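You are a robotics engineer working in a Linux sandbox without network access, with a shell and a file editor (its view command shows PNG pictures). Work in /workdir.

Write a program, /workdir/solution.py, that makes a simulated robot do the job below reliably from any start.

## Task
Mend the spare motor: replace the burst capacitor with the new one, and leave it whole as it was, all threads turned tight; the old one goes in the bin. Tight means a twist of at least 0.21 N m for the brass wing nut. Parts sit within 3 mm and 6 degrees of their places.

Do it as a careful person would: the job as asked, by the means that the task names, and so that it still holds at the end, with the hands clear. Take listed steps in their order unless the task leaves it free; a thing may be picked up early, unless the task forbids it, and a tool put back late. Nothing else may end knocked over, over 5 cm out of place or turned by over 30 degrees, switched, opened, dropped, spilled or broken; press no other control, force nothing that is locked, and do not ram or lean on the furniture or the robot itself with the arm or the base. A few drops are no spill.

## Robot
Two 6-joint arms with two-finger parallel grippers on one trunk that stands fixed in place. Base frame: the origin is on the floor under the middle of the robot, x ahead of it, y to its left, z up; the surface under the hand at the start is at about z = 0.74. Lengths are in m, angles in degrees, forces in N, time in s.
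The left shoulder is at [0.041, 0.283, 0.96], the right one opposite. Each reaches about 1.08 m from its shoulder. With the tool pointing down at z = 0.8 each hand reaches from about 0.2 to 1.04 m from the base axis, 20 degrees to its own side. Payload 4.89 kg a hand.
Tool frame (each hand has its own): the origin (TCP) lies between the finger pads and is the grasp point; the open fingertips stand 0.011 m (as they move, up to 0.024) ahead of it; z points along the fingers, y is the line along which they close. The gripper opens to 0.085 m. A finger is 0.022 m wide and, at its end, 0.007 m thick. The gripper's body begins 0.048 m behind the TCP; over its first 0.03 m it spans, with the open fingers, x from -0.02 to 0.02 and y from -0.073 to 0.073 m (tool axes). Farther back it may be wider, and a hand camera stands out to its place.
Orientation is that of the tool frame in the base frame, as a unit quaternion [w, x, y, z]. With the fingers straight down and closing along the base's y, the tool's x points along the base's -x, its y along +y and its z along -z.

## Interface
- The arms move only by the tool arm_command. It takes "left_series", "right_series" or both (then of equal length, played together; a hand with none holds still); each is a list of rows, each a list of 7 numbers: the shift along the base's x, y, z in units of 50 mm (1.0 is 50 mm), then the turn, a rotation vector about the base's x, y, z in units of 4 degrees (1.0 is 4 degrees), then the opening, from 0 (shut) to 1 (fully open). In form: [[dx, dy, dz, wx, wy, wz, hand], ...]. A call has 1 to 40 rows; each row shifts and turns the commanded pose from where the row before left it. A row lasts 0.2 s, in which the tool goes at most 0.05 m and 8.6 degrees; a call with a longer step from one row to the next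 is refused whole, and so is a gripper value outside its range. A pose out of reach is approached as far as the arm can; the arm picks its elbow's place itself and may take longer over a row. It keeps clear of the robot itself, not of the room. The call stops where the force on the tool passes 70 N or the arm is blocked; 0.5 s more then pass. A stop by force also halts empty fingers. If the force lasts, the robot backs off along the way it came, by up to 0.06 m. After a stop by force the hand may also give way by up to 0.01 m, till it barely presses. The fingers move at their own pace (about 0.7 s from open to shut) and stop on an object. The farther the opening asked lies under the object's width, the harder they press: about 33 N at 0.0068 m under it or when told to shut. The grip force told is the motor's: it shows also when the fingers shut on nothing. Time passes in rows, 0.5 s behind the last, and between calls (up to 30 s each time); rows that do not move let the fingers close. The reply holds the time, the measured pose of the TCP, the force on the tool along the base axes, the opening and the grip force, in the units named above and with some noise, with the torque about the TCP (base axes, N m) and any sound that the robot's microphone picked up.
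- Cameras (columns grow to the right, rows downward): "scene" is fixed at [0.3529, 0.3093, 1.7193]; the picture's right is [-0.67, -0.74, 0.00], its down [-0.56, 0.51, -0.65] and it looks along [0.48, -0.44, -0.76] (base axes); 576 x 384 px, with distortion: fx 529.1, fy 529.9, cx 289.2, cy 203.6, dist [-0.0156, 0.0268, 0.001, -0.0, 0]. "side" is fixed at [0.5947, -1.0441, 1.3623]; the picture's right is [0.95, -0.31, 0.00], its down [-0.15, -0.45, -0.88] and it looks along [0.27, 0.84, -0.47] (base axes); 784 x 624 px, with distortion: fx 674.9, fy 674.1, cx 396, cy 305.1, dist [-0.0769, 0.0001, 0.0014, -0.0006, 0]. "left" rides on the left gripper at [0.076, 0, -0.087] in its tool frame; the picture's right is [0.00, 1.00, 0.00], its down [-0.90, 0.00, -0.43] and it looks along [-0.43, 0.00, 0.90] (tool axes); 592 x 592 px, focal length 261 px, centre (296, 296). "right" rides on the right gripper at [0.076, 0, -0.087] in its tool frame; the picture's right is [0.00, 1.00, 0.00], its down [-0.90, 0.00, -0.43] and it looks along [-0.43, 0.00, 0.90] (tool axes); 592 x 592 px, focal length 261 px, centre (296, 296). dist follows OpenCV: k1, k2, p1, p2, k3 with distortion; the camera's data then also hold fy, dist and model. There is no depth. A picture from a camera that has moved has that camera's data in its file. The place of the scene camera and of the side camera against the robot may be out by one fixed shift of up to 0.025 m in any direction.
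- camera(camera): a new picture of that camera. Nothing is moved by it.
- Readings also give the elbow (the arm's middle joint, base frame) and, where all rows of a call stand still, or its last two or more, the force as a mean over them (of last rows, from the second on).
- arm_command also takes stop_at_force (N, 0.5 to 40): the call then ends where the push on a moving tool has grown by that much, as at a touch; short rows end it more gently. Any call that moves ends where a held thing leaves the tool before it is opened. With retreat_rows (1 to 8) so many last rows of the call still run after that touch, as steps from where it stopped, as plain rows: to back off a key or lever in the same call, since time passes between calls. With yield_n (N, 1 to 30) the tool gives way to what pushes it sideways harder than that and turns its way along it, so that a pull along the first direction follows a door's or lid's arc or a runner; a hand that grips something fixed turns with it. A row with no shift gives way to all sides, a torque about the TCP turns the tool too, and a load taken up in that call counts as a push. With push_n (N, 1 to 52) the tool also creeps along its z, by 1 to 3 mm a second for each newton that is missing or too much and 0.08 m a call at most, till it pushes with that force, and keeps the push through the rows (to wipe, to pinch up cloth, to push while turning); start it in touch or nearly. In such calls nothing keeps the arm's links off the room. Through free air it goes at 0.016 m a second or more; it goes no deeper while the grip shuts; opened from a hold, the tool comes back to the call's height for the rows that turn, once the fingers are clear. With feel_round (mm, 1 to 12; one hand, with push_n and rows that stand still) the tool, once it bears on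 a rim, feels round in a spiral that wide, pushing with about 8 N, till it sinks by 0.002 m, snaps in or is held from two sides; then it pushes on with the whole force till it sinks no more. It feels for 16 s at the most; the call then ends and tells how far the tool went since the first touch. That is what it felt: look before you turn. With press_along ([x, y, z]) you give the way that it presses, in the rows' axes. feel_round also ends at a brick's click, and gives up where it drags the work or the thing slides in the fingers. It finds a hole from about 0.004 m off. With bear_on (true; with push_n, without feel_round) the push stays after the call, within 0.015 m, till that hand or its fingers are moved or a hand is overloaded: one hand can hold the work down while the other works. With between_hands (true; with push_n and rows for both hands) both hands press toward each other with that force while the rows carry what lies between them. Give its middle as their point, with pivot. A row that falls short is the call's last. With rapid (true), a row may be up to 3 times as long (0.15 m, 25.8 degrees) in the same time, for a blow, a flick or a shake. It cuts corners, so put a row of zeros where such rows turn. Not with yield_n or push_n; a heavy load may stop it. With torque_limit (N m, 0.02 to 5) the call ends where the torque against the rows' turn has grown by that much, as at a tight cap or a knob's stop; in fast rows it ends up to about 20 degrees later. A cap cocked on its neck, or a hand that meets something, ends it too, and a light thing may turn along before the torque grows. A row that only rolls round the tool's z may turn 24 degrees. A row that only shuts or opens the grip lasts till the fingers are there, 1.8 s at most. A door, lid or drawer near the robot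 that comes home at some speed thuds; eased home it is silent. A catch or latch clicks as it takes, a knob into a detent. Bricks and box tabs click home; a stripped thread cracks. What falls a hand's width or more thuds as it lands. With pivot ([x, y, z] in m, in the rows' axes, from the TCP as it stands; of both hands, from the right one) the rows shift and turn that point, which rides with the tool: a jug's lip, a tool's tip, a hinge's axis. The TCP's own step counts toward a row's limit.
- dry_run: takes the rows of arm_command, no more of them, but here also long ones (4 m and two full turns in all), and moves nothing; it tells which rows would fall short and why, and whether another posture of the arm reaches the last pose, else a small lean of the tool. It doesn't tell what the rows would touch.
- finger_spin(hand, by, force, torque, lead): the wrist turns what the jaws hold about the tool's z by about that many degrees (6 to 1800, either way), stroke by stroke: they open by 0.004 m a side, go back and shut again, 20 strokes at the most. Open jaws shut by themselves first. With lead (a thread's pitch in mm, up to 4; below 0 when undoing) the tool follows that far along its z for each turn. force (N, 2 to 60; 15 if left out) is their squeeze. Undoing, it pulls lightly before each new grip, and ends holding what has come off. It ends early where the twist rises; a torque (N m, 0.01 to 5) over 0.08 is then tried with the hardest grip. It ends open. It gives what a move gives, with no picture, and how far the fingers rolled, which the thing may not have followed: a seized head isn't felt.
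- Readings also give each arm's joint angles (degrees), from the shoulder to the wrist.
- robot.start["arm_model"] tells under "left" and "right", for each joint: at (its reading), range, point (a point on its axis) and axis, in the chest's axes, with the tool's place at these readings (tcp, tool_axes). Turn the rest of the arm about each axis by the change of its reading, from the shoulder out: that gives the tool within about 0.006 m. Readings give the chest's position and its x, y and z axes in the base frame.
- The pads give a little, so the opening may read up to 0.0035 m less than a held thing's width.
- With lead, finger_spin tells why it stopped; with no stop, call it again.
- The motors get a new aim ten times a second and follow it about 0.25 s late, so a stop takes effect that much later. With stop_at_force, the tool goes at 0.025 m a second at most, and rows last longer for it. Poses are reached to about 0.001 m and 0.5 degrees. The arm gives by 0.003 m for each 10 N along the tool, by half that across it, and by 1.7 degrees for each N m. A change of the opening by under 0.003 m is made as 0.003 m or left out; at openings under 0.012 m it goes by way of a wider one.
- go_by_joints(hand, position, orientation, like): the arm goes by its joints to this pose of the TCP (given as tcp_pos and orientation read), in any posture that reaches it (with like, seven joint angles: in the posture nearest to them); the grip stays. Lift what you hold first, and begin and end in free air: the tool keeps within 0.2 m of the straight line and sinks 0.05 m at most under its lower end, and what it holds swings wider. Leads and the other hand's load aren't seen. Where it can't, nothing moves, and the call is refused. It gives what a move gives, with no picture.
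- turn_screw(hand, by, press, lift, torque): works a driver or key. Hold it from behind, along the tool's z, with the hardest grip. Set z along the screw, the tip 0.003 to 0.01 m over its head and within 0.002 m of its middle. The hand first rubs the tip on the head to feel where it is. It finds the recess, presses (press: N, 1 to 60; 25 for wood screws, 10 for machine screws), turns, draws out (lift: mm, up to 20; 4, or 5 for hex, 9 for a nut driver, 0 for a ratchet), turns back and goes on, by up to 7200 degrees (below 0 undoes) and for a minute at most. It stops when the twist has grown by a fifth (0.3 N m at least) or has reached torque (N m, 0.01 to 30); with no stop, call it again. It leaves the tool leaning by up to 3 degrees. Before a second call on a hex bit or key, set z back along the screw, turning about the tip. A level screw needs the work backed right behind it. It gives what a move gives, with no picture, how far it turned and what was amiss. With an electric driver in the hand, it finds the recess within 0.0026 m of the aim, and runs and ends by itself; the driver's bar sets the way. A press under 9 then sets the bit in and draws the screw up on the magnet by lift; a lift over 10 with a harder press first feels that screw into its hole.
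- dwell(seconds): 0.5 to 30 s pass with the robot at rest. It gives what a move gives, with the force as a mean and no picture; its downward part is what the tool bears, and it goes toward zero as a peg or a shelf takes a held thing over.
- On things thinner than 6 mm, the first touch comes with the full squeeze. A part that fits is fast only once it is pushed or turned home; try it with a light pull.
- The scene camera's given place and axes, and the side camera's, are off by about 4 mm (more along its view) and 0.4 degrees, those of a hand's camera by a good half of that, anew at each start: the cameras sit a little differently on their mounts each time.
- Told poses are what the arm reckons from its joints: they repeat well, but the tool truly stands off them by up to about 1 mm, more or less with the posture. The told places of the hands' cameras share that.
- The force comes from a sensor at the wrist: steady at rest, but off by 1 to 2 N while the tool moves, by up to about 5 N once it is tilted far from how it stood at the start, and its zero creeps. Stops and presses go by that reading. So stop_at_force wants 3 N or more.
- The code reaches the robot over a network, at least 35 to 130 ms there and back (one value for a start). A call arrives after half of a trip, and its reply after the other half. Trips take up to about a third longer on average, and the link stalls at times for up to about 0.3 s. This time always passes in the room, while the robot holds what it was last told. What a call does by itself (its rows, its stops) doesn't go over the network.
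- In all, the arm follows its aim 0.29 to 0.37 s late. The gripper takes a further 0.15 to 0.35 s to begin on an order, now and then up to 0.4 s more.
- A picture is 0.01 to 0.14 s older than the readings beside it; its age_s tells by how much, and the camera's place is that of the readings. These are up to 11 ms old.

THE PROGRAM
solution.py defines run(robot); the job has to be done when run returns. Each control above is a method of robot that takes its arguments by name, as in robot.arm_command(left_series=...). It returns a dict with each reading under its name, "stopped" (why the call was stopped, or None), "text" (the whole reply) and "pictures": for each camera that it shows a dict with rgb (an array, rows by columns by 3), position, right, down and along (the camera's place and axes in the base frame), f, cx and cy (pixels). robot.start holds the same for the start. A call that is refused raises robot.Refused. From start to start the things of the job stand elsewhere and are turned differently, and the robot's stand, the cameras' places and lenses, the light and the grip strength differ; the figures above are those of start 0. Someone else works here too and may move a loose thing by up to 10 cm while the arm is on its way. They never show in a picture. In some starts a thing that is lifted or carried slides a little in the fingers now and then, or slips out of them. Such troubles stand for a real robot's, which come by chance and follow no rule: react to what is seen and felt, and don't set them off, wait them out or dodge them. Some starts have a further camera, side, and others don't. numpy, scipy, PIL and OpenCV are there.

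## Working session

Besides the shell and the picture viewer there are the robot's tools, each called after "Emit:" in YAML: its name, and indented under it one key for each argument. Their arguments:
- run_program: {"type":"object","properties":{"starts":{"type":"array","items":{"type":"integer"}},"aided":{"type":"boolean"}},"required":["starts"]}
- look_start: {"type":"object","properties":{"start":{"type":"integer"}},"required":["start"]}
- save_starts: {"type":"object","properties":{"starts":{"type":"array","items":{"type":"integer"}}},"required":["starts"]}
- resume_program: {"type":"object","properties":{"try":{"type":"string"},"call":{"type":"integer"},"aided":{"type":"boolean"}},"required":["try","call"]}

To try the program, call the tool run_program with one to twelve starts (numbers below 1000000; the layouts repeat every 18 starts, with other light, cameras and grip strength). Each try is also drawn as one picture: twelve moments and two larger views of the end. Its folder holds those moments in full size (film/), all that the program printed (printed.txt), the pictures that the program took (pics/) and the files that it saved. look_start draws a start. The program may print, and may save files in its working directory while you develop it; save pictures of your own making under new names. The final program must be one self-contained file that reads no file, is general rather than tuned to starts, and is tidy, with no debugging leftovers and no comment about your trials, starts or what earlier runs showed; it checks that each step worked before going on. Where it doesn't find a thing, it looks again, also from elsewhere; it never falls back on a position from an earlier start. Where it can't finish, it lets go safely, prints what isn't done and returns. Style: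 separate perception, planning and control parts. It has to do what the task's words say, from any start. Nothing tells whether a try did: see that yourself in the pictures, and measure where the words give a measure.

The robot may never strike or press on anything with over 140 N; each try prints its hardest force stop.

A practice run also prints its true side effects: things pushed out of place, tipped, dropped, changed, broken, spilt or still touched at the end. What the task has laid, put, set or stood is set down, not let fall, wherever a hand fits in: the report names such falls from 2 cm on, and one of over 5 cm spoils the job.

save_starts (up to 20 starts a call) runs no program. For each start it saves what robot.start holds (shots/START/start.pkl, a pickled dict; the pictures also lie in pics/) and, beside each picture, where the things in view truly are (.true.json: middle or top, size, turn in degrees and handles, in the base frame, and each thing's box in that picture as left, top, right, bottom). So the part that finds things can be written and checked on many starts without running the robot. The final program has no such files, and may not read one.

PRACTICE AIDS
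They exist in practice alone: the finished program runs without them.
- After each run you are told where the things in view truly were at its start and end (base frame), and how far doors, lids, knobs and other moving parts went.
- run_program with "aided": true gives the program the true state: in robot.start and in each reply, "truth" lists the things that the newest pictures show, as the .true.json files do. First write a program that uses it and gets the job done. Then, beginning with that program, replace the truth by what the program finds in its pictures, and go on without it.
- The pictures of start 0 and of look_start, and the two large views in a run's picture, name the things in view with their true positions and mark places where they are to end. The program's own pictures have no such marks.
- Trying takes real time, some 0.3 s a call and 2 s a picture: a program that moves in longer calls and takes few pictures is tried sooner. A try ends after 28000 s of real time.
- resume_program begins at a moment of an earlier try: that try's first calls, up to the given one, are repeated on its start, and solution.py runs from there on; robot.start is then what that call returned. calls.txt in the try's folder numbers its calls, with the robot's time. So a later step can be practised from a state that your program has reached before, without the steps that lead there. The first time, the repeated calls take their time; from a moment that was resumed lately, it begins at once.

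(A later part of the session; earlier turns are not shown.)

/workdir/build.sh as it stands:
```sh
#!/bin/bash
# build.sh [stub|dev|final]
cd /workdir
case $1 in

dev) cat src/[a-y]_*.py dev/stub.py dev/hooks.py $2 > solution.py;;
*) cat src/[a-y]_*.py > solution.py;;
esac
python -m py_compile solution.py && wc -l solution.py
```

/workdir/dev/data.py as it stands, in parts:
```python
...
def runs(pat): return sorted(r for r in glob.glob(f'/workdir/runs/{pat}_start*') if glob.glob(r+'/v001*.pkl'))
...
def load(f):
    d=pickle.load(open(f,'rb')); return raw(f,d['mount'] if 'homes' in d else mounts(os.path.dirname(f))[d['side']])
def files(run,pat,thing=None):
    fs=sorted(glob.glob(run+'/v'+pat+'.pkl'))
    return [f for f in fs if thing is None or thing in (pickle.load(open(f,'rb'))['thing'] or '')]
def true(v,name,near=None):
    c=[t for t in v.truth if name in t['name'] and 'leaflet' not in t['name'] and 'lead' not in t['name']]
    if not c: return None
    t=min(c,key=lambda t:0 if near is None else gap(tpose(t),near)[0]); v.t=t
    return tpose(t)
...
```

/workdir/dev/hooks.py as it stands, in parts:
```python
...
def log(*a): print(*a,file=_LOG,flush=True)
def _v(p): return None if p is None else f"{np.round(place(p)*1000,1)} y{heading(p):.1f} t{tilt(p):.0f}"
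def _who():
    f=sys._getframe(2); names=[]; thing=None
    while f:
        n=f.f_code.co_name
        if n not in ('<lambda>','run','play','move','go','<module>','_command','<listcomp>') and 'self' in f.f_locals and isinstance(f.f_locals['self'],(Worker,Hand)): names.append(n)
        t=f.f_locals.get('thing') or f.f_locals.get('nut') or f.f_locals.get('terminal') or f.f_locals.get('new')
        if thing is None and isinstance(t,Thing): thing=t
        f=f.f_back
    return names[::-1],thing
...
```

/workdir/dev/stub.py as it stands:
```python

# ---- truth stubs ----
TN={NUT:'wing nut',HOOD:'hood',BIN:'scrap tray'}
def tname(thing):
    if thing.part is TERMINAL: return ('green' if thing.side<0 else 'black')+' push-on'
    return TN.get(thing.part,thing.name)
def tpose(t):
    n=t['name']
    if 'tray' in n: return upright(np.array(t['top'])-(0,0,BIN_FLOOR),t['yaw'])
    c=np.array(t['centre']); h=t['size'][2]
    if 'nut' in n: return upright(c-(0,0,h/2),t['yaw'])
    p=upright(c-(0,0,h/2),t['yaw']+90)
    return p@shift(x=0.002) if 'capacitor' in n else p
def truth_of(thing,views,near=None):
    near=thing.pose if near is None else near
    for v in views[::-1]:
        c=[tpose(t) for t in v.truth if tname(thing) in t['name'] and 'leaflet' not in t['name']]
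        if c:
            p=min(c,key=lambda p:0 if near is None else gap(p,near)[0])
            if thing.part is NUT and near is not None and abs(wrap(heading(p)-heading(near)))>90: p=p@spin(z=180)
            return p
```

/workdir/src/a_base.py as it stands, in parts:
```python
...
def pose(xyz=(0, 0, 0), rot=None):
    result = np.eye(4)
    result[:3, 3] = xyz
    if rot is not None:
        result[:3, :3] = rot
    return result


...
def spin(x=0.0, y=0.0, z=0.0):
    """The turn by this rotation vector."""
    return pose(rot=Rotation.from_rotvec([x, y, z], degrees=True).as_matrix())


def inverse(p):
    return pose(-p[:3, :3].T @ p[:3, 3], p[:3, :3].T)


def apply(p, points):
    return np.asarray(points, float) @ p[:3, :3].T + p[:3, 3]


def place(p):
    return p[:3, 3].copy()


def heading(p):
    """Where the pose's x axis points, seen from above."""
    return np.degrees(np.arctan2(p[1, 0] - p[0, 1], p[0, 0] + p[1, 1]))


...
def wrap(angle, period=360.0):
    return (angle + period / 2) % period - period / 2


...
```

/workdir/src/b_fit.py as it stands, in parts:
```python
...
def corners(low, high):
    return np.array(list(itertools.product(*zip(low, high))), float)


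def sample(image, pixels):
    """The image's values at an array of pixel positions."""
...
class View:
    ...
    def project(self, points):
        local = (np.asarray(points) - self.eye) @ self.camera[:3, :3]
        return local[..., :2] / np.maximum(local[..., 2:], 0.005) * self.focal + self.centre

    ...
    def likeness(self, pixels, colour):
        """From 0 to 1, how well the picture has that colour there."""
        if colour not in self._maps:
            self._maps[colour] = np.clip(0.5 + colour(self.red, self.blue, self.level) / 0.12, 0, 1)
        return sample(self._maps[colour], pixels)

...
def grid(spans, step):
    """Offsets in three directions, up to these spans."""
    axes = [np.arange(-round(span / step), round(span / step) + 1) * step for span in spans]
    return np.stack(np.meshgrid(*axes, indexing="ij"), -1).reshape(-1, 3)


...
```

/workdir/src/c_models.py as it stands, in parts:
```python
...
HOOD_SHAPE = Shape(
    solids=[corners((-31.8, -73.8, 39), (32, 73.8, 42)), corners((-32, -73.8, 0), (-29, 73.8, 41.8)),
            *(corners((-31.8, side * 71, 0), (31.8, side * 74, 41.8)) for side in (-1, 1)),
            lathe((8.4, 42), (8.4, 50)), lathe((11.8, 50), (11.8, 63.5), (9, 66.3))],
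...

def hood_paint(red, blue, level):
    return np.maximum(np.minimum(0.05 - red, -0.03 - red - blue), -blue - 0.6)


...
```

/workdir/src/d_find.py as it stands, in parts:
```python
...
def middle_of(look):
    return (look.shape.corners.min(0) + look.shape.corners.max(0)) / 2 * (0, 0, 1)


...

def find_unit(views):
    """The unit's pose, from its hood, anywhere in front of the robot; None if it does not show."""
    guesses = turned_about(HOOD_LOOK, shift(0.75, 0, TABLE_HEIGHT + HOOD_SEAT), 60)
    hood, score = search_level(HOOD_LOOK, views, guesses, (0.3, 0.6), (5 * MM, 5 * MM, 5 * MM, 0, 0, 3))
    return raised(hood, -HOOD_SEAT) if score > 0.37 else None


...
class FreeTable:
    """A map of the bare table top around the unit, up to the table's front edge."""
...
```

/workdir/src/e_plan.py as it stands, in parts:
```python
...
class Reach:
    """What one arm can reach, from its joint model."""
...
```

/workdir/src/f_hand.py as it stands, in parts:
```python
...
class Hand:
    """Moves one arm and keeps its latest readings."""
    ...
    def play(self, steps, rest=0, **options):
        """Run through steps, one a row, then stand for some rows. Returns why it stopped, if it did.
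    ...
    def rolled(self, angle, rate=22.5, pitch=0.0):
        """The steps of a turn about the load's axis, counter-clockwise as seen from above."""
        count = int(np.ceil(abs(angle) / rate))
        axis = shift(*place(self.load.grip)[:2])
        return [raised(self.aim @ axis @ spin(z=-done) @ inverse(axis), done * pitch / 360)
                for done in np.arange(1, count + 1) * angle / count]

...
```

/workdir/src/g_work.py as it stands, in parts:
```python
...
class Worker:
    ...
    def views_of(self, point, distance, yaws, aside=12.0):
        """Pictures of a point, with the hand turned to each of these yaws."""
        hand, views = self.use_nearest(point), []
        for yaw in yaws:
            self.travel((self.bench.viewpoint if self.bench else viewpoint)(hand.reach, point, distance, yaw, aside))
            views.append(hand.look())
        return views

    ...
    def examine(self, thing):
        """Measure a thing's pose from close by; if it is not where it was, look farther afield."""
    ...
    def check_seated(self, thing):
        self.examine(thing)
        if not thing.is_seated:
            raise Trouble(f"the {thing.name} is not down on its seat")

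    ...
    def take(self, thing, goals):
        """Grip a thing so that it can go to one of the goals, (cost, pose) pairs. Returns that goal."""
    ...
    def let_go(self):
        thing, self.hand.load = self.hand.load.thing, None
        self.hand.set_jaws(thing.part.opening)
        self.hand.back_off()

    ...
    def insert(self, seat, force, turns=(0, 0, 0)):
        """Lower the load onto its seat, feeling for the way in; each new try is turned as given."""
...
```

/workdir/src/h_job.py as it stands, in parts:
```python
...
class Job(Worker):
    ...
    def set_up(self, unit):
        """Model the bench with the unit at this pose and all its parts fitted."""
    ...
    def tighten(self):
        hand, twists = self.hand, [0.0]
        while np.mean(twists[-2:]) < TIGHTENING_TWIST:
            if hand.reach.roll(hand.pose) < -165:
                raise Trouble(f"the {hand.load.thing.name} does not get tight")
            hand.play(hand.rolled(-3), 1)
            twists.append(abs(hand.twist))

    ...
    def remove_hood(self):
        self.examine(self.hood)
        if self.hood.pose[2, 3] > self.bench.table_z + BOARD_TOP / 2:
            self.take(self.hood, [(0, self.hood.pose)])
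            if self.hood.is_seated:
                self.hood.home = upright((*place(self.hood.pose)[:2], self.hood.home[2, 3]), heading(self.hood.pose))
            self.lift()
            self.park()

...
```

View /workdir/v/a.png

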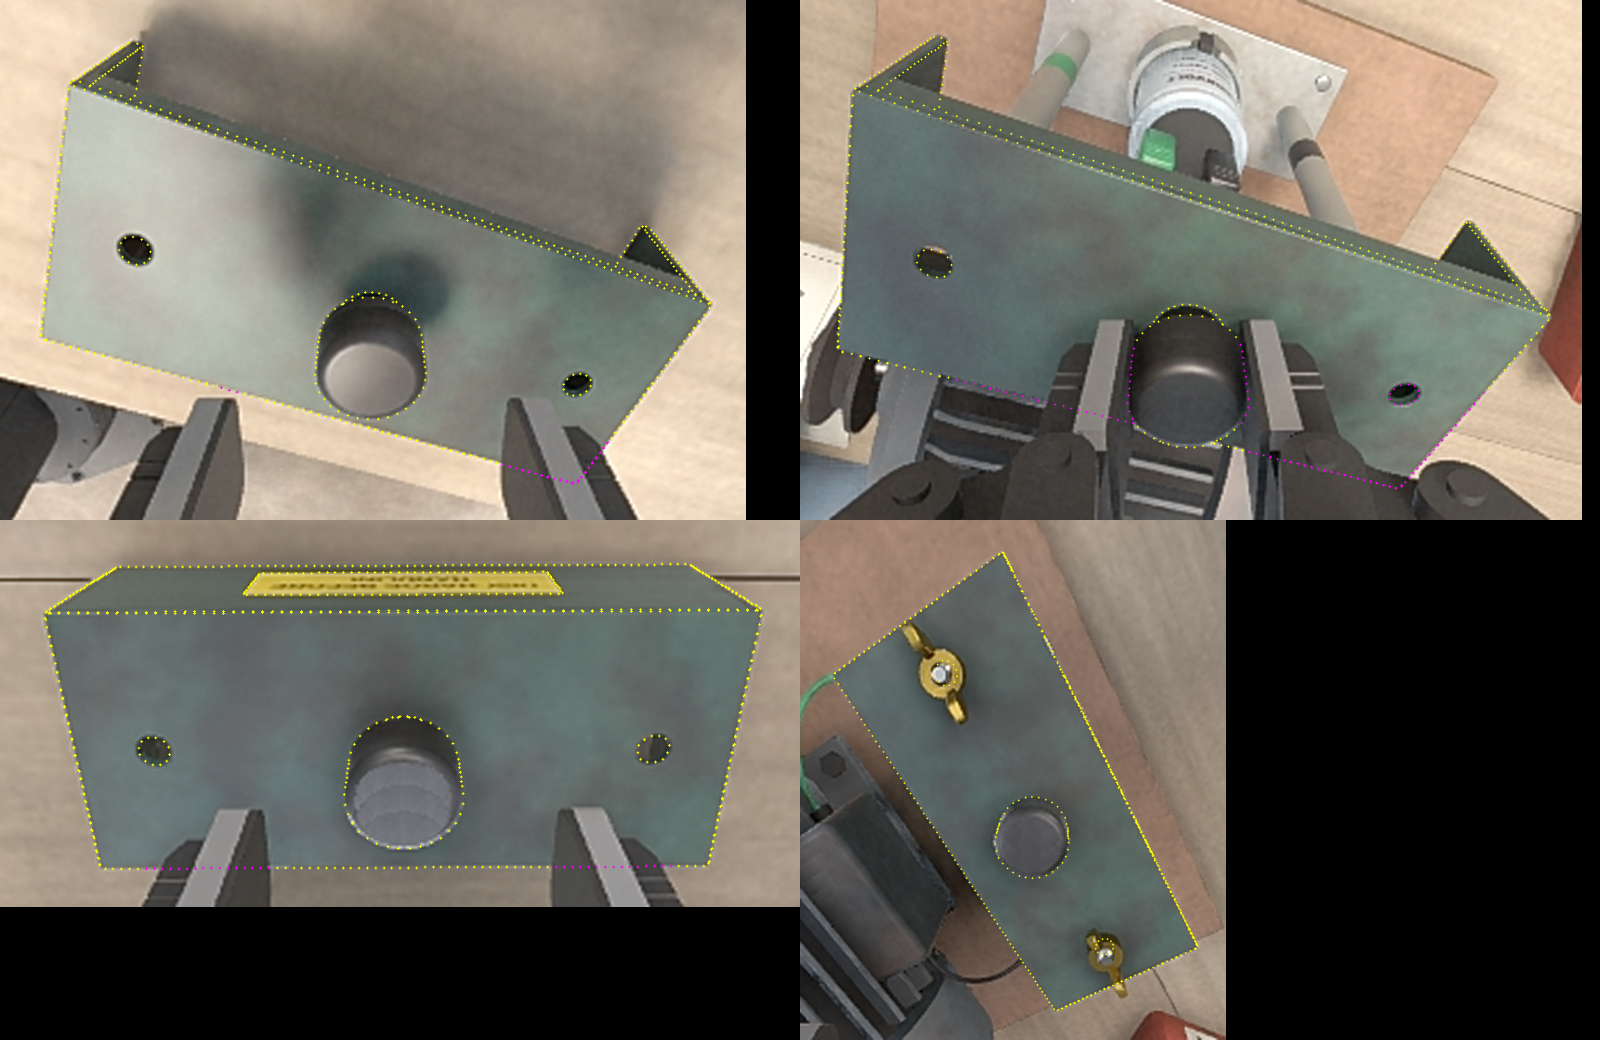

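```bash
cd /workdir; python - <<'E'
p='src/c_models.py'; s=open(p).read()
s=s.replace('''    solids=[corners((-31.8, -73.8, 39), (32, 73.8, 42)), corners((-32, -73.8, 0), (-29, 73.8, 41.8)),
''','''    solids=[corners((-32, -74, 34), (32, 74, 42)), corners((-32.2, -73.8, 0), (-29, 73.8, 35)),
''').replace('''corners((-31.8, side * 71, 0), (31.8, side * 74, 41.8))''','''corners((-31.8, side * 71, 0), (31.8, side * 74.2, 35))''')
s=s.replace('''def hood_paint(red, blue, level):
    return np.maximum(np.minimum(0.05 - red, -0.03 - red - blue), -blue - 0.6)
''','''def yellow(red, blue, level):
    return np.minimum(-blue - 0.45, 0.3 - red)


def hood_paint(red, blue, level):
    return np.maximum(np.minimum(0.05 - red, -0.03 - red - blue), -blue - 0.6)
''')
s=s.replace('''    solids=[corners((-32, -74, 34), (32, 74, 42)), corners((-32.2, -73.8, 0), (-29, 73.8, 35)),
            *(corners((-31.8, side * 71, 0), (31.8, side * 74.2, 35)) for side in (-1, 1)),
''','''    solids=[corners((-31.8, -73.8, 34), (32, 73.8, 42)), corners((-32, -73.8, 0), (-29, 73.8, 41.8)),
            *(corners((-31.8, side * 71, 0), (31.8, side * 74, 41.8)) for side in (-1, 1)),
''')
open(p,'w').write(s)
E
cat > dev/t19.py <<'E'
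exec(open('/workdir/dev/data.py').read())
lab=np.array([(-0.032,y,z) for y in np.linspace(-0.03,0.03,13) for z in (0.011,0.018,0.025)])
for run in runs('01[5-9]'):
    for f in files(run,'*hood-take'):
        v=load(f); t=true(v,'hood')
        if t is None or v.t['tilt']>5: continue
        if heading(t)*0==0:
            out=[]
            for w in (t,t@spin(z=180)):
                eye=apply(inverse(w),v.eye)
                if eye[0]<-0.045:
                    px=v.project(apply(w,lab)); out=[round(float(np.median(sample(v.red,px))),2),round(float(np.median(sample(v.blue,px))),2),round(float(v.likeness(px,yellow).mean()),2),'front' if w is t else 'back']
            print(v.name[:11],out,end=' | ')
E
python dev/t19.py | fold -w 220
```

```text
015_start15 [0.09, -0.86, 1.0, 'front'] | 015_start15 [0.1, -0.95, 1.0, 'front'] | 015_start15 [0.17, -0.81, 1.0, 'front'] | 015_start15 [0.18, -0.96, 1.0, 'front'] | 016_start0/ [0.15, -0.79, 1.0, 'front'] | 016_start0/
 [0.16, -1.0, 1.0, 'front'] | 016_start0/ [0.14, -0.82, 1.0, 'front'] | 016_start0/ [0.15, -0.94, 1.0, 'front'] | 016_start11 [0.2, -0.95, 1.0, 'front'] | 016_start11 [0.22, -1.05, 0.96, 'front'] | 016_start11 [0.25, -0.
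92, 0.92, 'front'] | 016_start11 [0.25, -1.07, 0.9, 'front'] | 016_start17 [0.16, -0.95, 1.0, 'front'] | 016_start17 [0.16, -1.09, 1.0, 'front'] | 016_start17 [0.2, -0.95, 1.0, 'front'] | 016_start17 [0.21, -1.16, 0.99, 
'front'] | 016_start5/ [0.19, -0.95, 1.0, 'front'] | 016_start5/ [0.2, -1.1, 1.0, 'front'] | 016_start5/ [0.19, -0.78, 1.0, 'front'] | 016_start5/ [0.2, -0.87, 1.0, 'front'] | 016_start8/ [0.19, -0.93, 1.0, 'front'] | 01
6_start8/ [0.19, -1.05, 1.0, 'front'] | 016_start8/ [0.21, -0.83, 1.0, 'front'] | 016_start8/ [0.22, -1.02, 1.0, 'front'] | 017_start1/ [0.19, -0.81, 1.0, 'front'] | 017_start1/ [0.2, -0.95, 1.0, 'front'] | 017_start10 [
0.17, -0.91, 1.0, 'front'] | 017_start10 [0.17, -0.99, 1.0, 'front'] | 017_start12 [0.18, -0.9, 1.0, 'front'] | 017_start12 [0.19, -1.04, 0.99, 'front'] | 017_start13 [0.2, -0.89, 1.0, 'front'] | 017_start13 [0.2, -0.96,
 1.0, 'front'] | 017_start14 [0.19, -0.88, 1.0, 'front'] | 017_start14 [0.2, -0.98, 1.0, 'front'] | 017_start17 [0.16, -0.96, 1.0, 'front'] | 017_start17 [0.18, -1.09, 1.0, 'front'] | 017_start2/ [0.2, -0.85, 1.0, 'front
'] | 017_start2/ [0.21, -0.97, 1.0, 'front'] | 017_start3/ [0.18, -0.84, 1.0, 'front'] | 017_start3/ [0.18, -0.95, 1.0, 'front'] | 017_start6/ [0.19, -0.76, 1.0, 'front'] | 017_start6/ [0.21, -0.92, 1.0, 'front'] | 017_s
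tart7/ [0.19, -0.87, 1.0, 'front'] | 017_start7/ [0.2, -0.97, 1.0, 'front'] | 017_start8/ [0.19, -0.94, 1.0, 'front'] | 017_start8/ [0.2, -1.09, 1.0, 'front'] | 017_start9/ [0.22, -0.96, 1.0, 'front'] | 017_start9/ [0.21
, -1.03, 1.0, 'front'] | 018_start0/ [0.16, -0.86, 1.0, 'front'] | 018_start11 [0.22, -0.96, 0.99, 'front'] | 018_start15 [0.14, -0.87, 1.0, 'front'] | 018_start5/ [0.19, -0.92, 1.0, 'front'] | 019_start0/ [0.15, -0.82, 
1.0, 'front'] | 019_start0/ [0.14, -0.81, 1.0, 'front'] | 019_start1/ [0.19, -0.83, 1.0, 'front'] | 019_start1/ [0.11, -0.13, 0.0, 'back'] | 019_start11 [0.2, -0.87, 1.0, 'front'] | 019_start11 [0.12, -0.15, 0.0, 'back']
 | 019_start15 [0.04, -0.85, 1.0, 'front'] | 019_start15 [0.07, -0.11, 0.0, 'back'] | 019_start5/ [0.19, -0.91, 1.0, 'front'] | 019_start5/ [0.12, -0.14, 0.0, 'back'] | 019_start8/ [0.19, -0.95, 1.0, 'front'] | 019_start
8/ [0.21, -0.84, 1.0, 'front'] | 
```

```bash
cd /workdir; python - <<'E'
p='src/c_models.py'; s=open(p).read()
s=s.replace("    return np.minimum(-blue - 0.45, 0.3 - red)\n","    return -blue - 0.55\n").replace("-0.03 - red - blue), -blue - 0.6)","-0.03 - red - blue), yellow(red, blue, level))")
open(p,'w').write(s)
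p='src/d_find.py'; s=open(p).read()
s=s.replace('''def find_unit(views):''','''def turned_to_label(view, hood):
    """The hood's pose, the right way round, from a picture of one of its long sides. The front has a label."""
    near, far = sorted((hood, hood @ spin(z=180)), key=lambda where: apply(inverse(where), view.eye)[0])
    label = grid((0, 0.03, 0.006), 0.006) + (-0.032, 0, 0.018)
    return near if view.likeness(view.project(apply(near, label)), yellow).mean() > 0.5 else far


def find_unit(views):''')
open(p,'w').write(s)
p='src/h_job.py'; s=open(p).read()
s=s.replace('''        self.examine(self.hood)
        if not self.hood.is_seated:
            self.insert(self.take(self.hood, [(0, self.hood.home)]), 6)
            self.let_go()
            self.check_seated(self.hood)
''','''        hood = self.hood
        self.examine(hood)
        if not hood.is_seated:
            view, = self.views_of(apply(hood.pose, middle_of(hood.look)), 0.22, [wrap(heading(hood.pose), 180)], 0)
            hood.pose = turned_to_label(view, hood.pose)
            self.insert(self.take(hood, [(0, hood.home)]), 6)
            self.let_go()
            self.check_seated(hood)
''')
s=s.replace('''            hand.play(hand.rolled(-3), 1)
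''','''            hand.play(hand.rolled(-3 if twists[-1] < 0.22 else -1.5), 3)
''')
open(p,'w').write(s)
p='dev/hooks.py'; s=open(p).read()
s+='''
# ---- state saving, resuming and practice drops ----
RESUME=None; DROPS={}; SEED=0; LAST=99; _CALLS=[0]; _STEP=[0]; _DROPPED={}
class _Count:
    def __init__(s,robot): s._r=robot; s.start=robot.start; s.Refused=robot.Refused
    def __getattr__(s,n):
        f=getattr(s._r,n)
        def g(**k):
            r=f(**k); _CALLS[0]+=1; return r
        return g
_steps0=Job.steps
def _steps(self):
    first=0
    if RESUME:
        import base64,zlib
        d=pickle.loads(zlib.decompress(base64.b64decode(RESUME))); first=d['step']; _CALLS[0]=d['call']
        self.set_up(d['unit']); ft=self.bench.free_table=FreeTable.__new__(FreeTable); ft.__dict__.update(d['free'])
        for t in self.bench.things: t.pose,t.home,t.astray=d['things'][t.name]
        for s,h in self.hands.items(): h.mount=d['mounts'][s]; h.opening=d['openings'][s]
        self.hand=self.hands[d['side']]
    def saving(k,text,action):
        def f():
            if _STEP[0]!=k:
                _STEP[0]=k; log('STEP',k,text,'call',_CALLS[0])
                if k>1: pickle.dump(dict(step=k,call=_CALLS[0],unit=self.bench.unit,free=self.bench.free_table.__dict__,things={t.name:(t.pose,t.home,t.astray) for t in self.bench.things},
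                    mounts={s:h.mount for s,h in self.hands.items()},openings={s:h.opening for s,h in self.hands.items()},side=self.hand.side),open(f'state{k:02d}.pk','wb'))
            action()
        return text,f
    return [saving(k,*s) for k,s in enumerate(_steps0(self))][first:LAST+1]
Job.steps=_steps
_run0=run; _RNG=[None]; _PLAN=[None]
def run(robot):
    _RNG[0]=np.random.default_rng([SEED,int(abs(sum(robot.start['right_tcp_pos']))*1e4),int(robot.start['pictures']['left']['rgb'].sum()%99991) if 'left' in robot.start.get('pictures',{}) else 0])
    _run0(_Count(robot))
_play0=Hand.play
def _play(self,steps,rest=0,**o):
    steps=list(steps); names=_who()[0]; k=_STEP[0]
    if self.load and not o and 'bring' in names and 'creep' not in names and 'recover' not in names and len(steps)>3 and _DROPPED.get(k,0)<DROPS.get(k,0) and self.load.thing.name in STEP_THING.get(k,self.load.thing.name) and 'stand_up' not in names:
        _DROPPED[k]=_DROPPED.get(k,0)+1; n=int(_RNG[0].integers(0,len(steps)))
        w=self.width+0.008; _play0(self,steps[:n]+[w,None,None,None,None]); log('  DROP',self.load.thing.name,_v(self.pose@self.load.grip),f'row {n}/{len(steps)}','unit frame',np.round(apply(inverse(_JOB[0].bench.unit),place(self.pose@self.load.grip))*1000))
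        print('  drop',self.load.thing.name,np.round(apply(inverse(_JOB[0].bench.unit),place(self.pose@self.load.grip))*1000))
        return _play0(self,[0.0],1)
    return _play0(self,steps,rest,**o)
STEP_THING={}
Hand.play=_play
'''
open(p,'w').write(s)
open('dev/mk.py','w').write('''"""mk.py [RUN STEP] 'settings' : dev build with settings, optionally resuming RUN at STEP"""
import sys,pickle,zlib,base64,os
a=sys.argv[1:]; out=a[-1]+'\\n'
if len(a)==3:
    raw=open(f'/workdir/runs/{a[0]}/state{int(a[1]):02d}.pk','rb').read()
    out+=f'RESUME={base64.b64encode(zlib.compress(raw))!r}\\n'; print('try',a[0],'call',pickle.loads(raw)['call'])
open('/workdir/dev/extra.py','w').write(out); os.system('/workdir/build.sh dev dev/extra.py')
''')
E
python dev/mk.py 'DROPS={}'; python - <<'E'
import pickle,numpy as np
exec(open('/workdir/dev/common.py').read())
s=pickle.load(open('/workdir/shots/0/start.pkl','rb'))
for side in ('left','right'):
    r=Reach(s,side); print(r.shoulder,r.span,r.tool_length,r.sideways,r.wrist_length); print(s['arm_model'][side]['range'])
E
```

```text
1874 solution.py
[0.06 0.42 0.96] 0.8169541356495433 0.24201683737808075 -0.1339766040284816 0.1000024788109486
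[[-170.0, 170.0], [-95.0, 112.0], [0.0, 0.0], [2.0, 164.0], [-66.0, 273.0], [-170.0, 170.0], [-175.0, 175.0]]
[ 0.06 -0.42  0.96] 0.81702616811212 0.2421362106719733 0.1340171185175 0.09999013661098524
[[-170.0, 170.0], [-95.0, 112.0], [0.0, 0.0], [2.0, 164.0], [-66.0, 273.0], [-170.0, 170.0], [-175.0, 175.0]]
```

Emit:
run_program:
  starts: [15,11]
  aided: true

```text
start 15: the program ran to its end; ended at 1226 s after 480 calls; force stops 0; side effects: none; picture: runs/020_start15/film.png
truly, at the start (base frame, m): new capacitor middle [0.86, -0.283, 0.789], turned 135.0 degrees; green terminal hood middle [0.855, -0.05, 0.881], turned -90.0 degrees; brass wing nut middle [0.855, 0.006, 0.9], turned -90.0 degrees; brass wing nut middle [0.855, -0.106, 0.9], turned -90.0 degrees; burst capacitor middle [0.853, -0.05, 0.813], turned -90.0 degrees; scrap tray top [0.873, 0.293, 0.744], turned -67.0 degrees; bin middle [0.873, 0.293, 0.765], turned -67.0 degrees
truly, at the end (base frame, m): new capacitor middle [0.853, -0.05, 0.813], turned -90.0 degrees; green terminal hood middle [0.855, -0.049, 0.881], turned -90.0 degrees; brass wing nut middle [0.855, 0.006, 0.9], turned 42.0 degrees; brass wing nut middle [0.855, -0.106, 0.9], turned -94.0 degrees; burst capacitor middle [0.872, 0.295, 0.793], turned -90.0 degrees; scrap tray top [0.873, 0.293, 0.744], turned -67.0 degrees

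start 11: the program ran to its end; ended at 1180 s after 486 calls; force stops 0; side effects: none; picture: runs/020_start11/film.png
truly, at the start (base frame, m): new capacitor middle [0.731, 0.032, 0.789], turned 160.0 degrees; green terminal hood middle [0.855, 0.0, 0.881], turned -90.0 degrees; brass wing nut middle [0.855, 0.056, 0.9], turned -90.0 degrees; brass wing nut middle [0.855, -0.056, 0.9], turned -90.0 degrees; burst capacitor middle [0.853, 0.0, 0.813], turned -90.0 degrees; scrap tray top [0.928, 0.32, 0.744], turned -111.0 degrees
truly, at the end (base frame, m): new capacitor middle [0.853, 0.0, 0.813], turned -90.0 degrees; green terminal hood middle [0.855, -0.001, 0.881], turned -90.0 degrees; brass wing nut middle [0.855, 0.056, 0.9], turned 49.0 degrees; brass wing nut middle [0.855, -0.056, 0.9], turned -84.0 degrees; burst capacitor middle [0.94, 0.325, 0.793], turned -90.0 degrees
```

```bash
cd /workdir; for r in runs/020_start{11,15}; do echo $r; grep "tighten " $r/log.txt | sed -E 's/.*yaw=([-0-9.]+).*Mz=([-0-9.]+) w=([0-9.]+).*/\1:\2:\3/' | tr '\n' ' '; echo; done; sed -n 484,500p runs/019_start0/log.txt | cut -c1-190;  sed -n 506,520p runs/019_start0/log.txt | cut -c1-190
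```

```text
runs/020_start11
STEP 12 tighten the right wing nut call 335 STEP 13 tighten the left wing nut call 407 
runs/020_start15
STEP 12 tighten the right wing nut call 320 STEP 13 tighten the left wing nut call 397 
1055 r fit_nut>run_down p=[854.7 -44.  919.8] e=[-0.2  0.3  0.5] yaw=-63.3 lean=[0.4 0.2] F=[-3.3, 0.8, -0.1] Mz=0.05 w=12.0 h=2.5  
1058 r fit_nut>run_down>regrip_nut p=[855.4 -44.5 919.9] e=[ 0.5 -0.2  0.6] yaw=116.7 lean=[-0.1 -0.1] F=[0.2, 0.4, -0.2] Mz=0.01 w=40.3 h=2.6  
1060 r fit_nut>run_down>regrip_nut p=[854.8 -44.1 920.5] e=[-0.1  0.2  0.9] yaw=116.5 lean=[-0.1 -0.1] F=[3.0, 1.2, 0.0] Mz=0.0 w=12.0 h=3.2  
1063 r fit_nut>run_down p=[855.1 -44.5 919.8] e=[ 0.2 -0.2  0.7] yaw=-63.5 lean=[-0.1 -0.2] F=[3.2, -0.7, -0.2] Mz=0.05 w=12.0 h=2.5  
1066 r fit_nut>run_down>regrip_nut p=[854.6 -44.  920.2] e=[-0.3  0.3  1.1] yaw=116.9 lean=[-0.1 -0.1] F=[-0.4, 0.3, -0.5] Mz=0.02 w=40.3 h=2.9  
1068 r fit_nut>run_down>regrip_nut p=[855.  -44.3 919.1] e=[ 0.1  0.  -0.3] yaw=116.7 lean=[-0.1 -0.1] F=[0.9, 0.6, 0.3] Mz=0.01 w=12.0 h=1.8  
1072 r fit_nut>run_down p=[855.2 -44.6 918.6] e=[ 0.3 -0.3 -0.3] yaw=-63.2 lean=[-0.1  0.1] F=[-1.0, -0.3, -0.3] Mz=-0.03 w=12.0 h=1.3  
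1076 r fit_nut>run_down>regrip_nut p=[854.8 -44.7 919.2] e=[-0.1 -0.4  0.3] yaw=116.6 lean=[0.1 0.1] F=[0.1, 0.4, 0.1] Mz=0.01 w=40.3 h=1.9  
1078 r fit_nut>run_down>regrip_nut p=[855.  -44.1 918.6] e=[ 0.1  0.2 -0.2] yaw=116.5 lean=[0.1 0.2] F=[0.5, 0.1, 0.6] Mz=0.0 w=12.0 h=1.3  
1081 r fit_nut>run_down p=[855.1 -44.3 918.2] e=[0. 0. 0.] yaw=-47.4 lean=[0.  0.1] F=[-0.7, 0.6, -0.4] Mz=-0.1 w=12.0 h=0.9  the torque grew by the amount asked; the commanded pose is n
1082 r fit_nut>tighten p=[855.1 -44.3 918.2] e=[0. 0. 0.] yaw=-49.5 lean=[0.  0.1] F=[0.7, 0.3, 0.2] Mz=0.13 w=12.0 h=0.9  
1084 r fit_nut>tighten p=[855.1 -44.3 918.2] e=[0. 0. 0.] yaw=-52.7 lean=[0.1 0.1] F=[-0.9, -0.2, 0.5] Mz=0.14 w=12.3 h=0.9  
1085 r fit_nut>tighten p=[855.  -44.2 918.2] e=[-0.1  0.1  0. ] yaw=-55.5 lean=[0.2 0. ] F=[0.0, 0.4, 0.0] Mz=0.16 w=12.3 h=0.9  
1086 r fit_nut>tighten p=[855.  -44.2 918.2] e=[-0.1  0.1  0. ] yaw=-58.6 lean=[0.1 0.1] F=[-0.9, -0.2, 0.1] Mz=0.18 w=12.3 h=0.9  
1087 r fit_nut>tighten p=[855.  -44.2 918.2] e=[-0.1  0.1  0. ] yaw=-61.6 lean=[0.2 0. ] F=[0.1, 0.0, -0.1] Mz=0.24 w=12.3 h=0.9  
1088 r fit_nut>tighten p=[855.  -44.1 918.2] e=[-0.1  0.2  0. ] yaw=-64.8 lean=[0.1 0.1] F=[-0.8, 0.0, 0.2] Mz=0.17 w=12.9 h=0.9  
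1089 r fit_nut>tighten p=[854.9 -44.1 918.2] e=[-0.2  0.2  0. ] yaw=-67.9 lean=[0.1 0.1] F=[-0.6, 0.4, 0.2] Mz=0.18 w=12.9 h=0.9  
1096 r fit_nut>tighten p=[855.  -43.9 918.2] e=[-0.1  0.4  0. ] yaw=-85.8 lean=[0.2 0. ] F=[-0.5, 0.0, 0.2] Mz=0.05 w=12.9 h=0.9  
1097 r fit_nut>tighten p=[855.  -43.8 918.2] e=[-0.1  0.5  0. ] yaw=-88.7 lean=[ 0.1 -0.1] F=[0.1, -0.3, 0.3] Mz=0.03 w=12.9 h=0.9  
1098 r fit_nut>tighten p=[855.  -43.8 918.2] e=[-0.1  0.5  0. ] yaw=-91.9 lean=[ 0.2 -0. ] F=[-0.3, -0.2, 0.4] Mz=0.0 w=12.3 h=0.9  
1099 r fit_nut>tighten p=[855.  -43.8 918.2] e=[-0.1  0.5  0. ] yaw=-94.8 lean=[ 0.1 -0.1] F=[-0.6, -0.3, 0.3] Mz=0.01 w=12.3 h=0.9  
1100 r fit_nut>tighten p=[855.  -43.8 918.2] e=[-0.1  0.5  0. ] yaw=-97.9 lean=[ 0.2 -0. ] F=[-0.4, -0.2, -0.3] Mz=0.13 w=12.0 h=0.9  
1101 r fit_nut>tighten p=[855.  -43.9 918.2] e=[-0.1  0.4  0. ] yaw=-100.6 lean=[ 0.2 -0. ] F=[-0.9, -0.7, 0.9] Mz=0.16 w=12.0 h=0.9  
1102 r fit_nut>tighten p=[855.  -43.9 918.2] e=[-0.1  0.4  0. ] yaw=-103.4 lean=[ 0.2 -0. ] F=[0.0, -0.1, -0.1] Mz=0.27 w=12.0 h=0.9  
1103 r fit_nut>tighten p=[855.1 -43.8 918.2] e=[0.  0.5 0. ] yaw=-106.4 lean=[0.1 0.1] F=[-0.2, -1.0, 0.3] Mz=0.2 w=12.0 h=0.9  
1104 r fit_nut>tighten p=[855.1 -43.8 918.2] e=[0.  0.5 0. ] yaw=-109.4 lean=[-0.  0.] F=[0.5, 0.1, -0.5] Mz=0.36 w=12.3 h=0.9  
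1105 r fit_nut>tighten p=[855.1 -43.8 918.2] e=[0.  0.5 0. ] yaw=-112.4 lean=[-0.1 -0.1] F=[-0.9, -0.9, 0.6] Mz=0.28 w=12.3 h=0.9  
1106 r fit_nut>tighten p=[855.1 -43.8 918.2] e=[0.  0.5 0. ] yaw=-115.4 lean=[-0.  -0.2] F=[-0.2, 0.9, -0.3] Mz=0.41 w=12.3 h=0.9  
1108 r fit_nut>let_go>set_jaws p=[855.  -43.8 918.2] e=[-0.1  0.5  0. ] yaw=-116.0 lean=[-0.1 -0.2] F=[-0.3, 0.2, -0.2] Mz=0.02 w=40.3   
1110 r fit_nut>let_go>back_off p=[854.6 -44.3 958.2] e=[-0.4 -0.5  0. ] yaw=-116.0 lean=[-0.1 -0.2] F=[-0.6, 0.4, -0.3] Mz=0.0 w=40.3   
1116 r fit_nut>check_seated>examine>views_of>travel p=[ 855.6  -21.4 1004.5] e=[-0.3  0.1  0.1] yaw=59.9 lean=[ 2.8 -8.8] F=[0.1, 0.3, 0.3] Mz=0.03 w=85.1   
  LOOK 069_r_fit_nut-examine left wing nut [([0.855, -0.044, 0.9], -93.0, 0), ([0.855, -0.156, 0.9], -94.0, 0)]
```

```bash
cd /workdir; cat > dev/t20.py <<'E'
import glob,re
for r in sorted(glob.glob('/workdir/runs/0[12][0-9]_start*')):
    try: L=open(r+'/log.txt').read().split('\n')
    except: continue
    ins=None; tr=[]; rd=[]
    for l in L:
        m=re.match(r'\d+ (\w) (\S+) p=\[ *(\S+) +(\S+) +(\S+) *\].*yaw=(\S+).*Mz=(\S+) w=(\S+) h=(\S+)',l)
        if m:
            s,who,x,y,z,yaw,mz,w,h=m.groups()
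            if 'fit_nut>press' in who: ins=(s,y,yaw,h); tr=[]; rd=[]
            if who.endswith('run_down'): rd.append(float(yaw))
            if who.endswith('tighten'): tr.append((float(yaw),float(mz),float(w)))
        if ins and tr and 'LOOK' in l and 'fit_nut-examine' in l:
            t=[(abs(float(a[0])*1000-float(ins[1])),a[1]) for a in re.findall(r'\(\[[-0-9.]+, ([-0-9.]+), [-0-9.]+\], ([-0-9.]+)',l)]
            print(r[14:],ins,'strokes',len(rd),'stop',rd[-1],'end',tr[-1],'maxw',max(w for _,_,w in tr),'truth',min(t)[1] if t else None); ins=None
E
python dev/t20.py; for r in runs/020_start{11,15}; do echo $r; grep ">tighten " $r/log.txt | sed -E 's/.*yaw=([-0-9.]+).*Mz=([-0-9.]+) w=([0-9.]+).*/\1:\2:\3/' | tr '\n' ' '; echo; done; tail -50 runs/020_start11/log.txt | head -5 | cut -c1-200
```

```text
019_start0 ('r', '-156.4', '108.8', '6.1') strokes 13 stop 92.2 end (63.1, 0.49, 12.9) maxw 12.9 truth -94.0
019_start0 ('r', '-44.2', '130.1', '6.2') strokes 12 stop -47.4 end (-115.4, 0.41, 12.3) maxw 12.9 truth -93.0
019_start11 ('r', '-56.3', '116.5', '6.0') strokes 13 stop 97.3 end (71.4, 0.44, 12.7) maxw 12.7 truth -85.0
019_start11 ('l', '55.7', '84.0', '6.2') strokes 13 stop 62.9 end (31.0, 0.37, 12.3) maxw 12.3 truth 54.0
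019_start15 ('r', '-106.6', '112.0', '5.6') strokes 13 stop 95.5 end (73.0, 0.37, 12.2) maxw 12.2 truth -84.0
019_start15 ('l', '5.8', '81.0', '5.2') strokes 13 stop 57.4 end (25.8, 0.38, 12.2) maxw 12.2 truth 48.0
019_start8 ('r', '-156.9', '110.5', '6.6') strokes 13 stop 92.8 end (64.1, 0.52, 12.4) maxw 12.4 truth -93.0
019_start8 ('r', '-44.3', '132.6', '6.0') strokes 12 stop -43.1 end (-115.8, 0.48, 12.4) maxw 12.8 truth -93.0
runs/020_start11

runs/020_start15

1064 l f>fit_nut>run_down>regrip_nut>_play p=[854.8  55.7 920.3] e=[-0.1 -0.1 -0.3] yaw=84.4 lean=[-0.  -0.3] F=[-1.2, 1.9, -0.2] Mz=-0.01 w=12.7 h=3.5  
1069 l f>fit_nut>run_down>_play p=[855.   55.7 919.8] e=[ 0.1 -0.1 -0.3] yaw=-95.6 lean=[0.  0.3] F=[-1.3, 2.3, -0.5] Mz=0.0 w=12.7 h=3.0  
1072 l f>fit_nut>run_down>regrip_nut>_play p=[854.9  56.2 920.8] e=[0.  0.4 0.7] yaw=84.0 lean=[ 0.1 -0.1] F=[0.0, 2.0, -0.1] Mz=-0.01 w=40.0 h=4.0  
1075 l f>fit_nut>run_down>regrip_nut>_play p=[854.6  55.5 919.4] e=[-0.3 -0.3 -0.6] yaw=84.5 lean=[ 0.2 -0. ] F=[0.2, 1.8, 0.3] Mz=-0.02 w=12.7 h=2.6  
1079 l f>fit_nut>run_down>_play p=[854.7  55.9 918.9] e=[-0.2  0.1 -0.6] yaw=-95.6 lean=[0.1 0.1] F=[-1.5, 2.0, 0.1] Mz=-0.02 w=12.7 h=2.1  
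```

```bash
cd /workdir; sed -i "s/'_command','<listcomp>')/'_command','<listcomp>','_play','f')/" dev/hooks.py; for r in runs/020_start{11,15}; do echo $r; grep ">tighten>" $r/log.txt | sed -E 's/.*yaw=([-0-9.]+).*Mz=([-0-9.]+) w=([0-9.]+).*/\1:\2:\3/' | tr '\n' ' '; echo; grep "fit_nut>press" $r/log.txt | cut -c1-200; grep -E "LOOK.*fit_(nut|hood)" $r/log.txt | cut -c1-150 | tail -9; done
```

```text
runs/020_start11
96.6:0.05:12.7 93.5:0.02:12.3 90.6:0.01:12.3 87.6:0.16:12.0 84.7:0.22:12.0 83.5:0.21:12.0 80.3:0.21:12.3 77.7:0.32:12.3 76.1:0.31:12.3 74.6:0.3:12.3 73.0:0.43:12.3 57.5:0.11:12.0 54.5:0.11:12.0 51.4:0.15:12.0 48.5:0.23:12.0 46.8:0.17:12.0 44.0:0.19:12.0 41.1:0.19:12.0 37.9:0.24:12.3 36.8:0.26:12.3 35.2:0.25:12.3 33.7:0.29:12.3 32.2:0.33:12.3 30.6:0.31:12.3 29.1:0.28:12.3 27.7:0.36:12.3 26.3:0.43:12.3 
840 r f>fit_nut>press>_play p=[854.8 -55.8 923.1] e=[0. 0. 0.] yaw=116.4 lean=[ 0.2 -0.3] F=[0.2, 0.4, 4.4] Mz=0.02 w=12.7 h=6.1  
1025 l f>fit_nut>press>_play p=[855.1  56.1 923.1] e=[0. 0. 0.] yaw=84.1 lean=[-0.2  0.4] F=[-0.1, 2.0, 4.8] Mz=0.02 w=12.7 h=6.2  
  LOOK 055_l_f-fit_hood None 
runs/020_start15
92.4:0.09:11.9 89.5:0.11:11.9 86.5:0.14:11.9 83.4:0.14:11.9 80.6:0.15:11.9 77.4:0.17:11.9 74.8:0.19:12.2 71.6:0.33:12.2 70.0:0.28:12.2 68.6:0.26:12.2 67.2:0.32:12.2 65.7:0.28:12.2 64.3:0.32:12.2 62.9:0.42:12.2 58.8:0.04:11.9 55.7:0.04:11.9 52.8:0.03:11.9 49.9:0.09:11.9 46.8:0.09:11.9 43.9:0.12:11.9 40.7:0.19:11.9 38.1:0.2:11.9 35.0:0.18:11.9 32.2:0.17:12.2 29.2:0.3:12.2 27.7:0.3:12.2 26.2:0.26:12.2 24.7:0.28:12.2 23.3:0.28:12.2 21.7:0.3:12.2 20.3:0.37:12.2 19.0:0.34:12.2 
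859 r f>fit_nut>press>_play p=[ 855.  -106.6  923.6] e=[0. 0. 0.] yaw=112.4 lean=[-0.1 -0.1] F=[-1.2, -0.6, 4.5] Mz=0.0 w=13.0 h=5.7  
1061 l f>fit_nut>press>_play p=[855.    5.6 923.2] e=[0. 0. 0.] yaw=80.6 lean=[-0.1  0.2] F=[1.5, 0.0, 5.3] Mz=-0.02 w=13.0 h=5.6  
  LOOK 055_r_f-fit_hood None 
```

```bash
cd /workdir; python dev/mk.py 020_start15 13 '
_st1=Job.steps
def _st2(self):
    s=_st1(self); return s+[("again",lambda:self.fit_nut(self.nuts["right"])),("again",lambda:self.fit_nut(self.nuts["left"]))]
Job.steps=_st2'; sed -n 395,399p runs/020_start15/calls.txt
```

```text
1879 solution.py
try 020_start15 call 397
395 1008.4 s camera
396 1013.3 s arm_command
397 1013.4 s camera
398 1018.5 s arm_command
399 1025.9 s arm_command
```

Emit:
resume_program:
  try: "020_start15"
  call: 397
  aided: true

```text
start 15: the program ran to its end; ended at 1344 s after 136 calls; force stops 0; side effects: none; picture: runs/021_start15/film.png
truly, at the start (base frame, m): new capacitor middle [0.86, -0.283, 0.789], turned 135.0 degrees; green terminal hood middle [0.855, -0.05, 0.881], turned -90.0 degrees; brass wing nut middle [0.855, 0.006, 0.9], turned -90.0 degrees; brass wing nut middle [0.855, -0.106, 0.9], turned -90.0 degrees; burst capacitor middle [0.853, -0.05, 0.813], turned -90.0 degrees; scrap tray top [0.873, 0.293, 0.744], turned -67.0 degrees; bin middle [0.873, 0.293, 0.765], turned -67.0 degrees
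truly, at the end (base frame, m): new capacitor middle [0.853, -0.05, 0.813], turned -90.0 degrees; green terminal hood middle [0.855, -0.049, 0.881], turned -90.0 degrees; brass wing nut middle [0.855, 0.006, 0.9], turned 36.0 degrees; brass wing nut middle [0.855, -0.106, 0.9], turned -124.0 degrees; burst capacitor middle [0.872, 0.295, 0.793], turned -90.0 degrees; scrap tray top [0.873, 0.293, 0.744], turned -67.0 degrees
```

```bash
cd /workdir; grep -E "STEP|>tighten |run_down |LOOK.*examine" runs/021_start15/log.txt | sed -E 's/.*(run_down|tighten) p=.*yaw=([-0-9.]+).*Mz=([-0-9.]+) w=([0-9.]+) h=([-0-9.]+).*/\1 \2:\3:\4:\5/; s/tighten //; s/  LOOK [0-9]+_._fit_nut-examine/\n/' | tr '\n' ' ' | fold -w 230
```

```text
STEP 13 the left wing nut call 397   left wing nut [([0.725, 0.01, 0.749], 0.0, 0), ([0.855, -0.106, 0.9], -94.0, 0)]   left wing nut [([0.725, 0.01, 0.749], 0.0, 0), ([0.855, -0.106, 0.9], -94.0, 0)] run_down -98.6:0.01:13.0:4.6 
run_down -98.9:-0.01:13.0:3.5 run_down -98.8:0.01:13.0:3.4 run_down -98.8:-0.03:13.0:2.3 run_down -99.0:-0.01:13.0:1.9 run_down -99.2:0.0:13.0:0.9 run_down -98.9:-0.01:13.0:0.2 run_down -98.8:0.0:13.0:-0.1 run_down -99.0:0.0:13.0:
-1.4 run_down -98.8:-0.02:13.0:-1.1 run_down -99.0:-0.02:13.0:-1.5 run_down -98.6:0.05:13.0:-2.1 run_down 55.7:-0.17:11.9:-2.9 53.7:0.03:11.9:-2.9 50.7:0.05:11.9:-2.9 47.8:0.13:11.9:-2.9 44.8:0.12:11.9:-2.9 41.7:0.12:11.9:-2.9 39.
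0:0.13:11.9:-2.9 35.9:0.18:12.2:-2.9 33.0:0.23:12.2:-2.9 31.4:0.23:12.2:-2.9 29.8:0.21:12.2:-2.9 27.1:0.29:12.2:-2.9 25.5:0.31:12.2:-2.9 24.2:0.3:12.2:-2.9 22.7:0.33:12.2:-2.9 21.3:0.35:12.2:-2.9 19.6:0.37:13.0:-2.9   left wing nu
t [([0.855, 0.006, 0.9], 43.0, 0), ([0.855, -0.106, 0.9], -94.0, 0)]   left wing nut [([0.855, 0.006, 0.9], 43.0, 0), ([0.855, -0.106, 0.9], -94.0, 0)]   right wing nut [([0.855, 0.006, 0.9], 43.0, 0), ([0.855, -0.106, 0.9], -94.0
, 0)]   right wing nut [([0.855, 0.006, 0.9], 43.0, 0), ([0.855, -0.106, 0.9], -94.0, 0)] run_down 63.1:-0.26:12.2:-2.3 61.3:-0.07:12.2:-2.3 58.4:0.1:11.9:-2.3 55.5:0.19:12.2:-2.3 52.8:0.21:12.2:-2.3 49.7:0.23:12.2:-2.3 48.3:0.24:
12.2:-2.2 46.7:0.22:12.2:-2.3 45.5:0.24:12.2:-2.2 43.8:0.25:12.2:-2.2 42.3:0.3:12.2:-2.2 40.7:0.22:12.2:-2.3 39.4:0.21:12.2:-2.3 36.5:0.26:12.2:-2.3 35.2:0.41:12.2:-2.3 33.5:0.29:12.2:-2.3   right wing nut [([0.855, 0.006, 0.9], 4
3.0, 0), ([0.855, -0.106, 0.9], -124.0, 0)]   right wing nut [([0.855, 0.006, 0.9], 43.0, 0), ([0.855, -0.106, 0.9], -124.0, 0)]   left wing nut [([0.855, 0.006, 0.9], 43.0, 0), ([0.855, -0.106, 0.9], -124.0, 0)]   left wing nut [
([0.855, 0.006, 0.9], 43.0, 0), ([0.855, -0.106, 0.9], -124.0, 0)] run_down 19.6:-0.26:12.2:-1.7 17.9:0.01:11.9:-1.7 15.2:0.24:11.9:-1.7 13.9:0.39:12.2:-1.7 12.5:0.37:13.0:-1.7   left wing nut [([0.855, 0.006, 0.9], 36.0, 0), ([0.
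855, -0.106, 0.9], -124.0, 0)]   left wing nut [([0.855, 0.006, 0.9], 36.0, 0), ([0.855, -0.106, 0.9], -124.0, 0)] 
```

```bash
cd /workdir; python dev/mk.py 020_start15 12 '
def _tighten(self):
    hand, twists = self.hand, [0.0]; nut=hand.load.thing; out=[]
    while np.mean(twists[-2:]) < 0.36 and len(twists)<40:
        hand.play(hand.rolled(-3), 3)
        twists.append(hand.twist)
        T=hand.robot.camera(camera="side" if 0 else hand.side).get("truth") or []
        c=[t for t in T if "wing nut" in t["name"] and abs(t["centre"][1]-nut.home[1,3])<0.02]
        out.append(f"{lean_and_yaw(hand.pose)[1]:.0f}/{c[0]['"'yaw'"']%180 if c else -1:.0f}:{hand.twist}")
    print(nut.name," ".join(out))
Job.tighten=_tighten
def _again(self,nut):
    self.examine(nut); self.take(nut,[(0,nut.pose)]); self.tighten(); self.let_go()
_st1=Job.steps
def _st2(self):
    s=_st1(self); return s+[("again",lambda n=n:_again(self,self.nuts[n])) for n in ("right","left","right")]
Job.steps=_st2'; grep "torque grew" runs/021_start15/log.txt | head -1 | cut -c1-300
```

```text
1891 solution.py
try 020_start15 call 320
1180 l fit_nut>run_down p=[855.1   6.1 915.2] e=[0. 0. 0.] yaw=55.7 lean=[-0.1  0.1] F=[2.0, -0.5, -0.5] Mz=-0.17 w=11.9 h=-2.9  the torque grew by the amount asked; the commanded pose is n
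```

Emit:
resume_program:
  try: "020_start15"
  call: 320
  aided: true

```text
start 15: the program ran to its end; ended at 1372 s after 271 calls; force stops 0; side effects: none; picture: runs/022_start15/film.png
truly, at the start (base frame, m): new capacitor middle [0.86, -0.283, 0.789], turned 135.0 degrees; green terminal hood middle [0.855, -0.05, 0.881], turned -90.0 degrees; brass wing nut middle [0.855, 0.006, 0.9], turned -90.0 degrees; brass wing nut middle [0.855, -0.106, 0.9], turned -90.0 degrees; burst capacitor middle [0.853, -0.05, 0.813], turned -90.0 degrees; scrap tray top [0.873, 0.293, 0.744], turned -67.0 degrees; bin middle [0.873, 0.293, 0.765], turned -67.0 degrees
truly, at the end (base frame, m): new capacitor middle [0.853, -0.05, 0.813], turned -90.0 degrees; green terminal hood middle [0.855, -0.049, 0.881], turned -90.0 degrees; brass wing nut middle [0.855, 0.006, 0.9], turned 38.0 degrees; brass wing nut middle [0.855, -0.106, 0.9], turned -106.0 degrees; burst capacitor middle [0.872, 0.295, 0.793], turned -90.0 degrees; scrap tray top [0.873, 0.293, 0.744], turned -67.0 degrees
right wing nut 93/114:0.1 90/111:0.09 87/108:0.15 84/105:0.15 81/103:0.16 78/100:0.19 75/97:0.31 72/95:0.24 69/92:0.36 66/89:0.36
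left wing nut 54/74:0.05 51/72:0.06 48/69:0.09 45/66:0.11 42/63:0.08 39/61:0.1 36/58:0.23 33/55:0.26 30/53:0.22 27/50:0.32 24/47:0.37 21/44:0.39
right wing nut 86/89:0.04 83/89:0.02 80/89:-0.02 77/89:-0.01 74/89:-0.06 71/89:-0.04 68/89:0.1 65/88:0.18 62/85:0.31 59/82:0.25 56/79:0.37 53/77:0.37
left wing nut 41/44:0.05 38/44:0.04 35/44:-0.03 32/44:-0.01 29/44:-0.05 26/44:-0.05 23/44:0.1 21/43:0.26 18/41:0.45 15/38:0.46
right wing nut 74/77:0.08 71/77:0.05 68/77:0.01 65/77:-0.03 62/77:-0.04 59/77:-0.06 56/77:0.11 53/76:0.39 51/74:0.37
```

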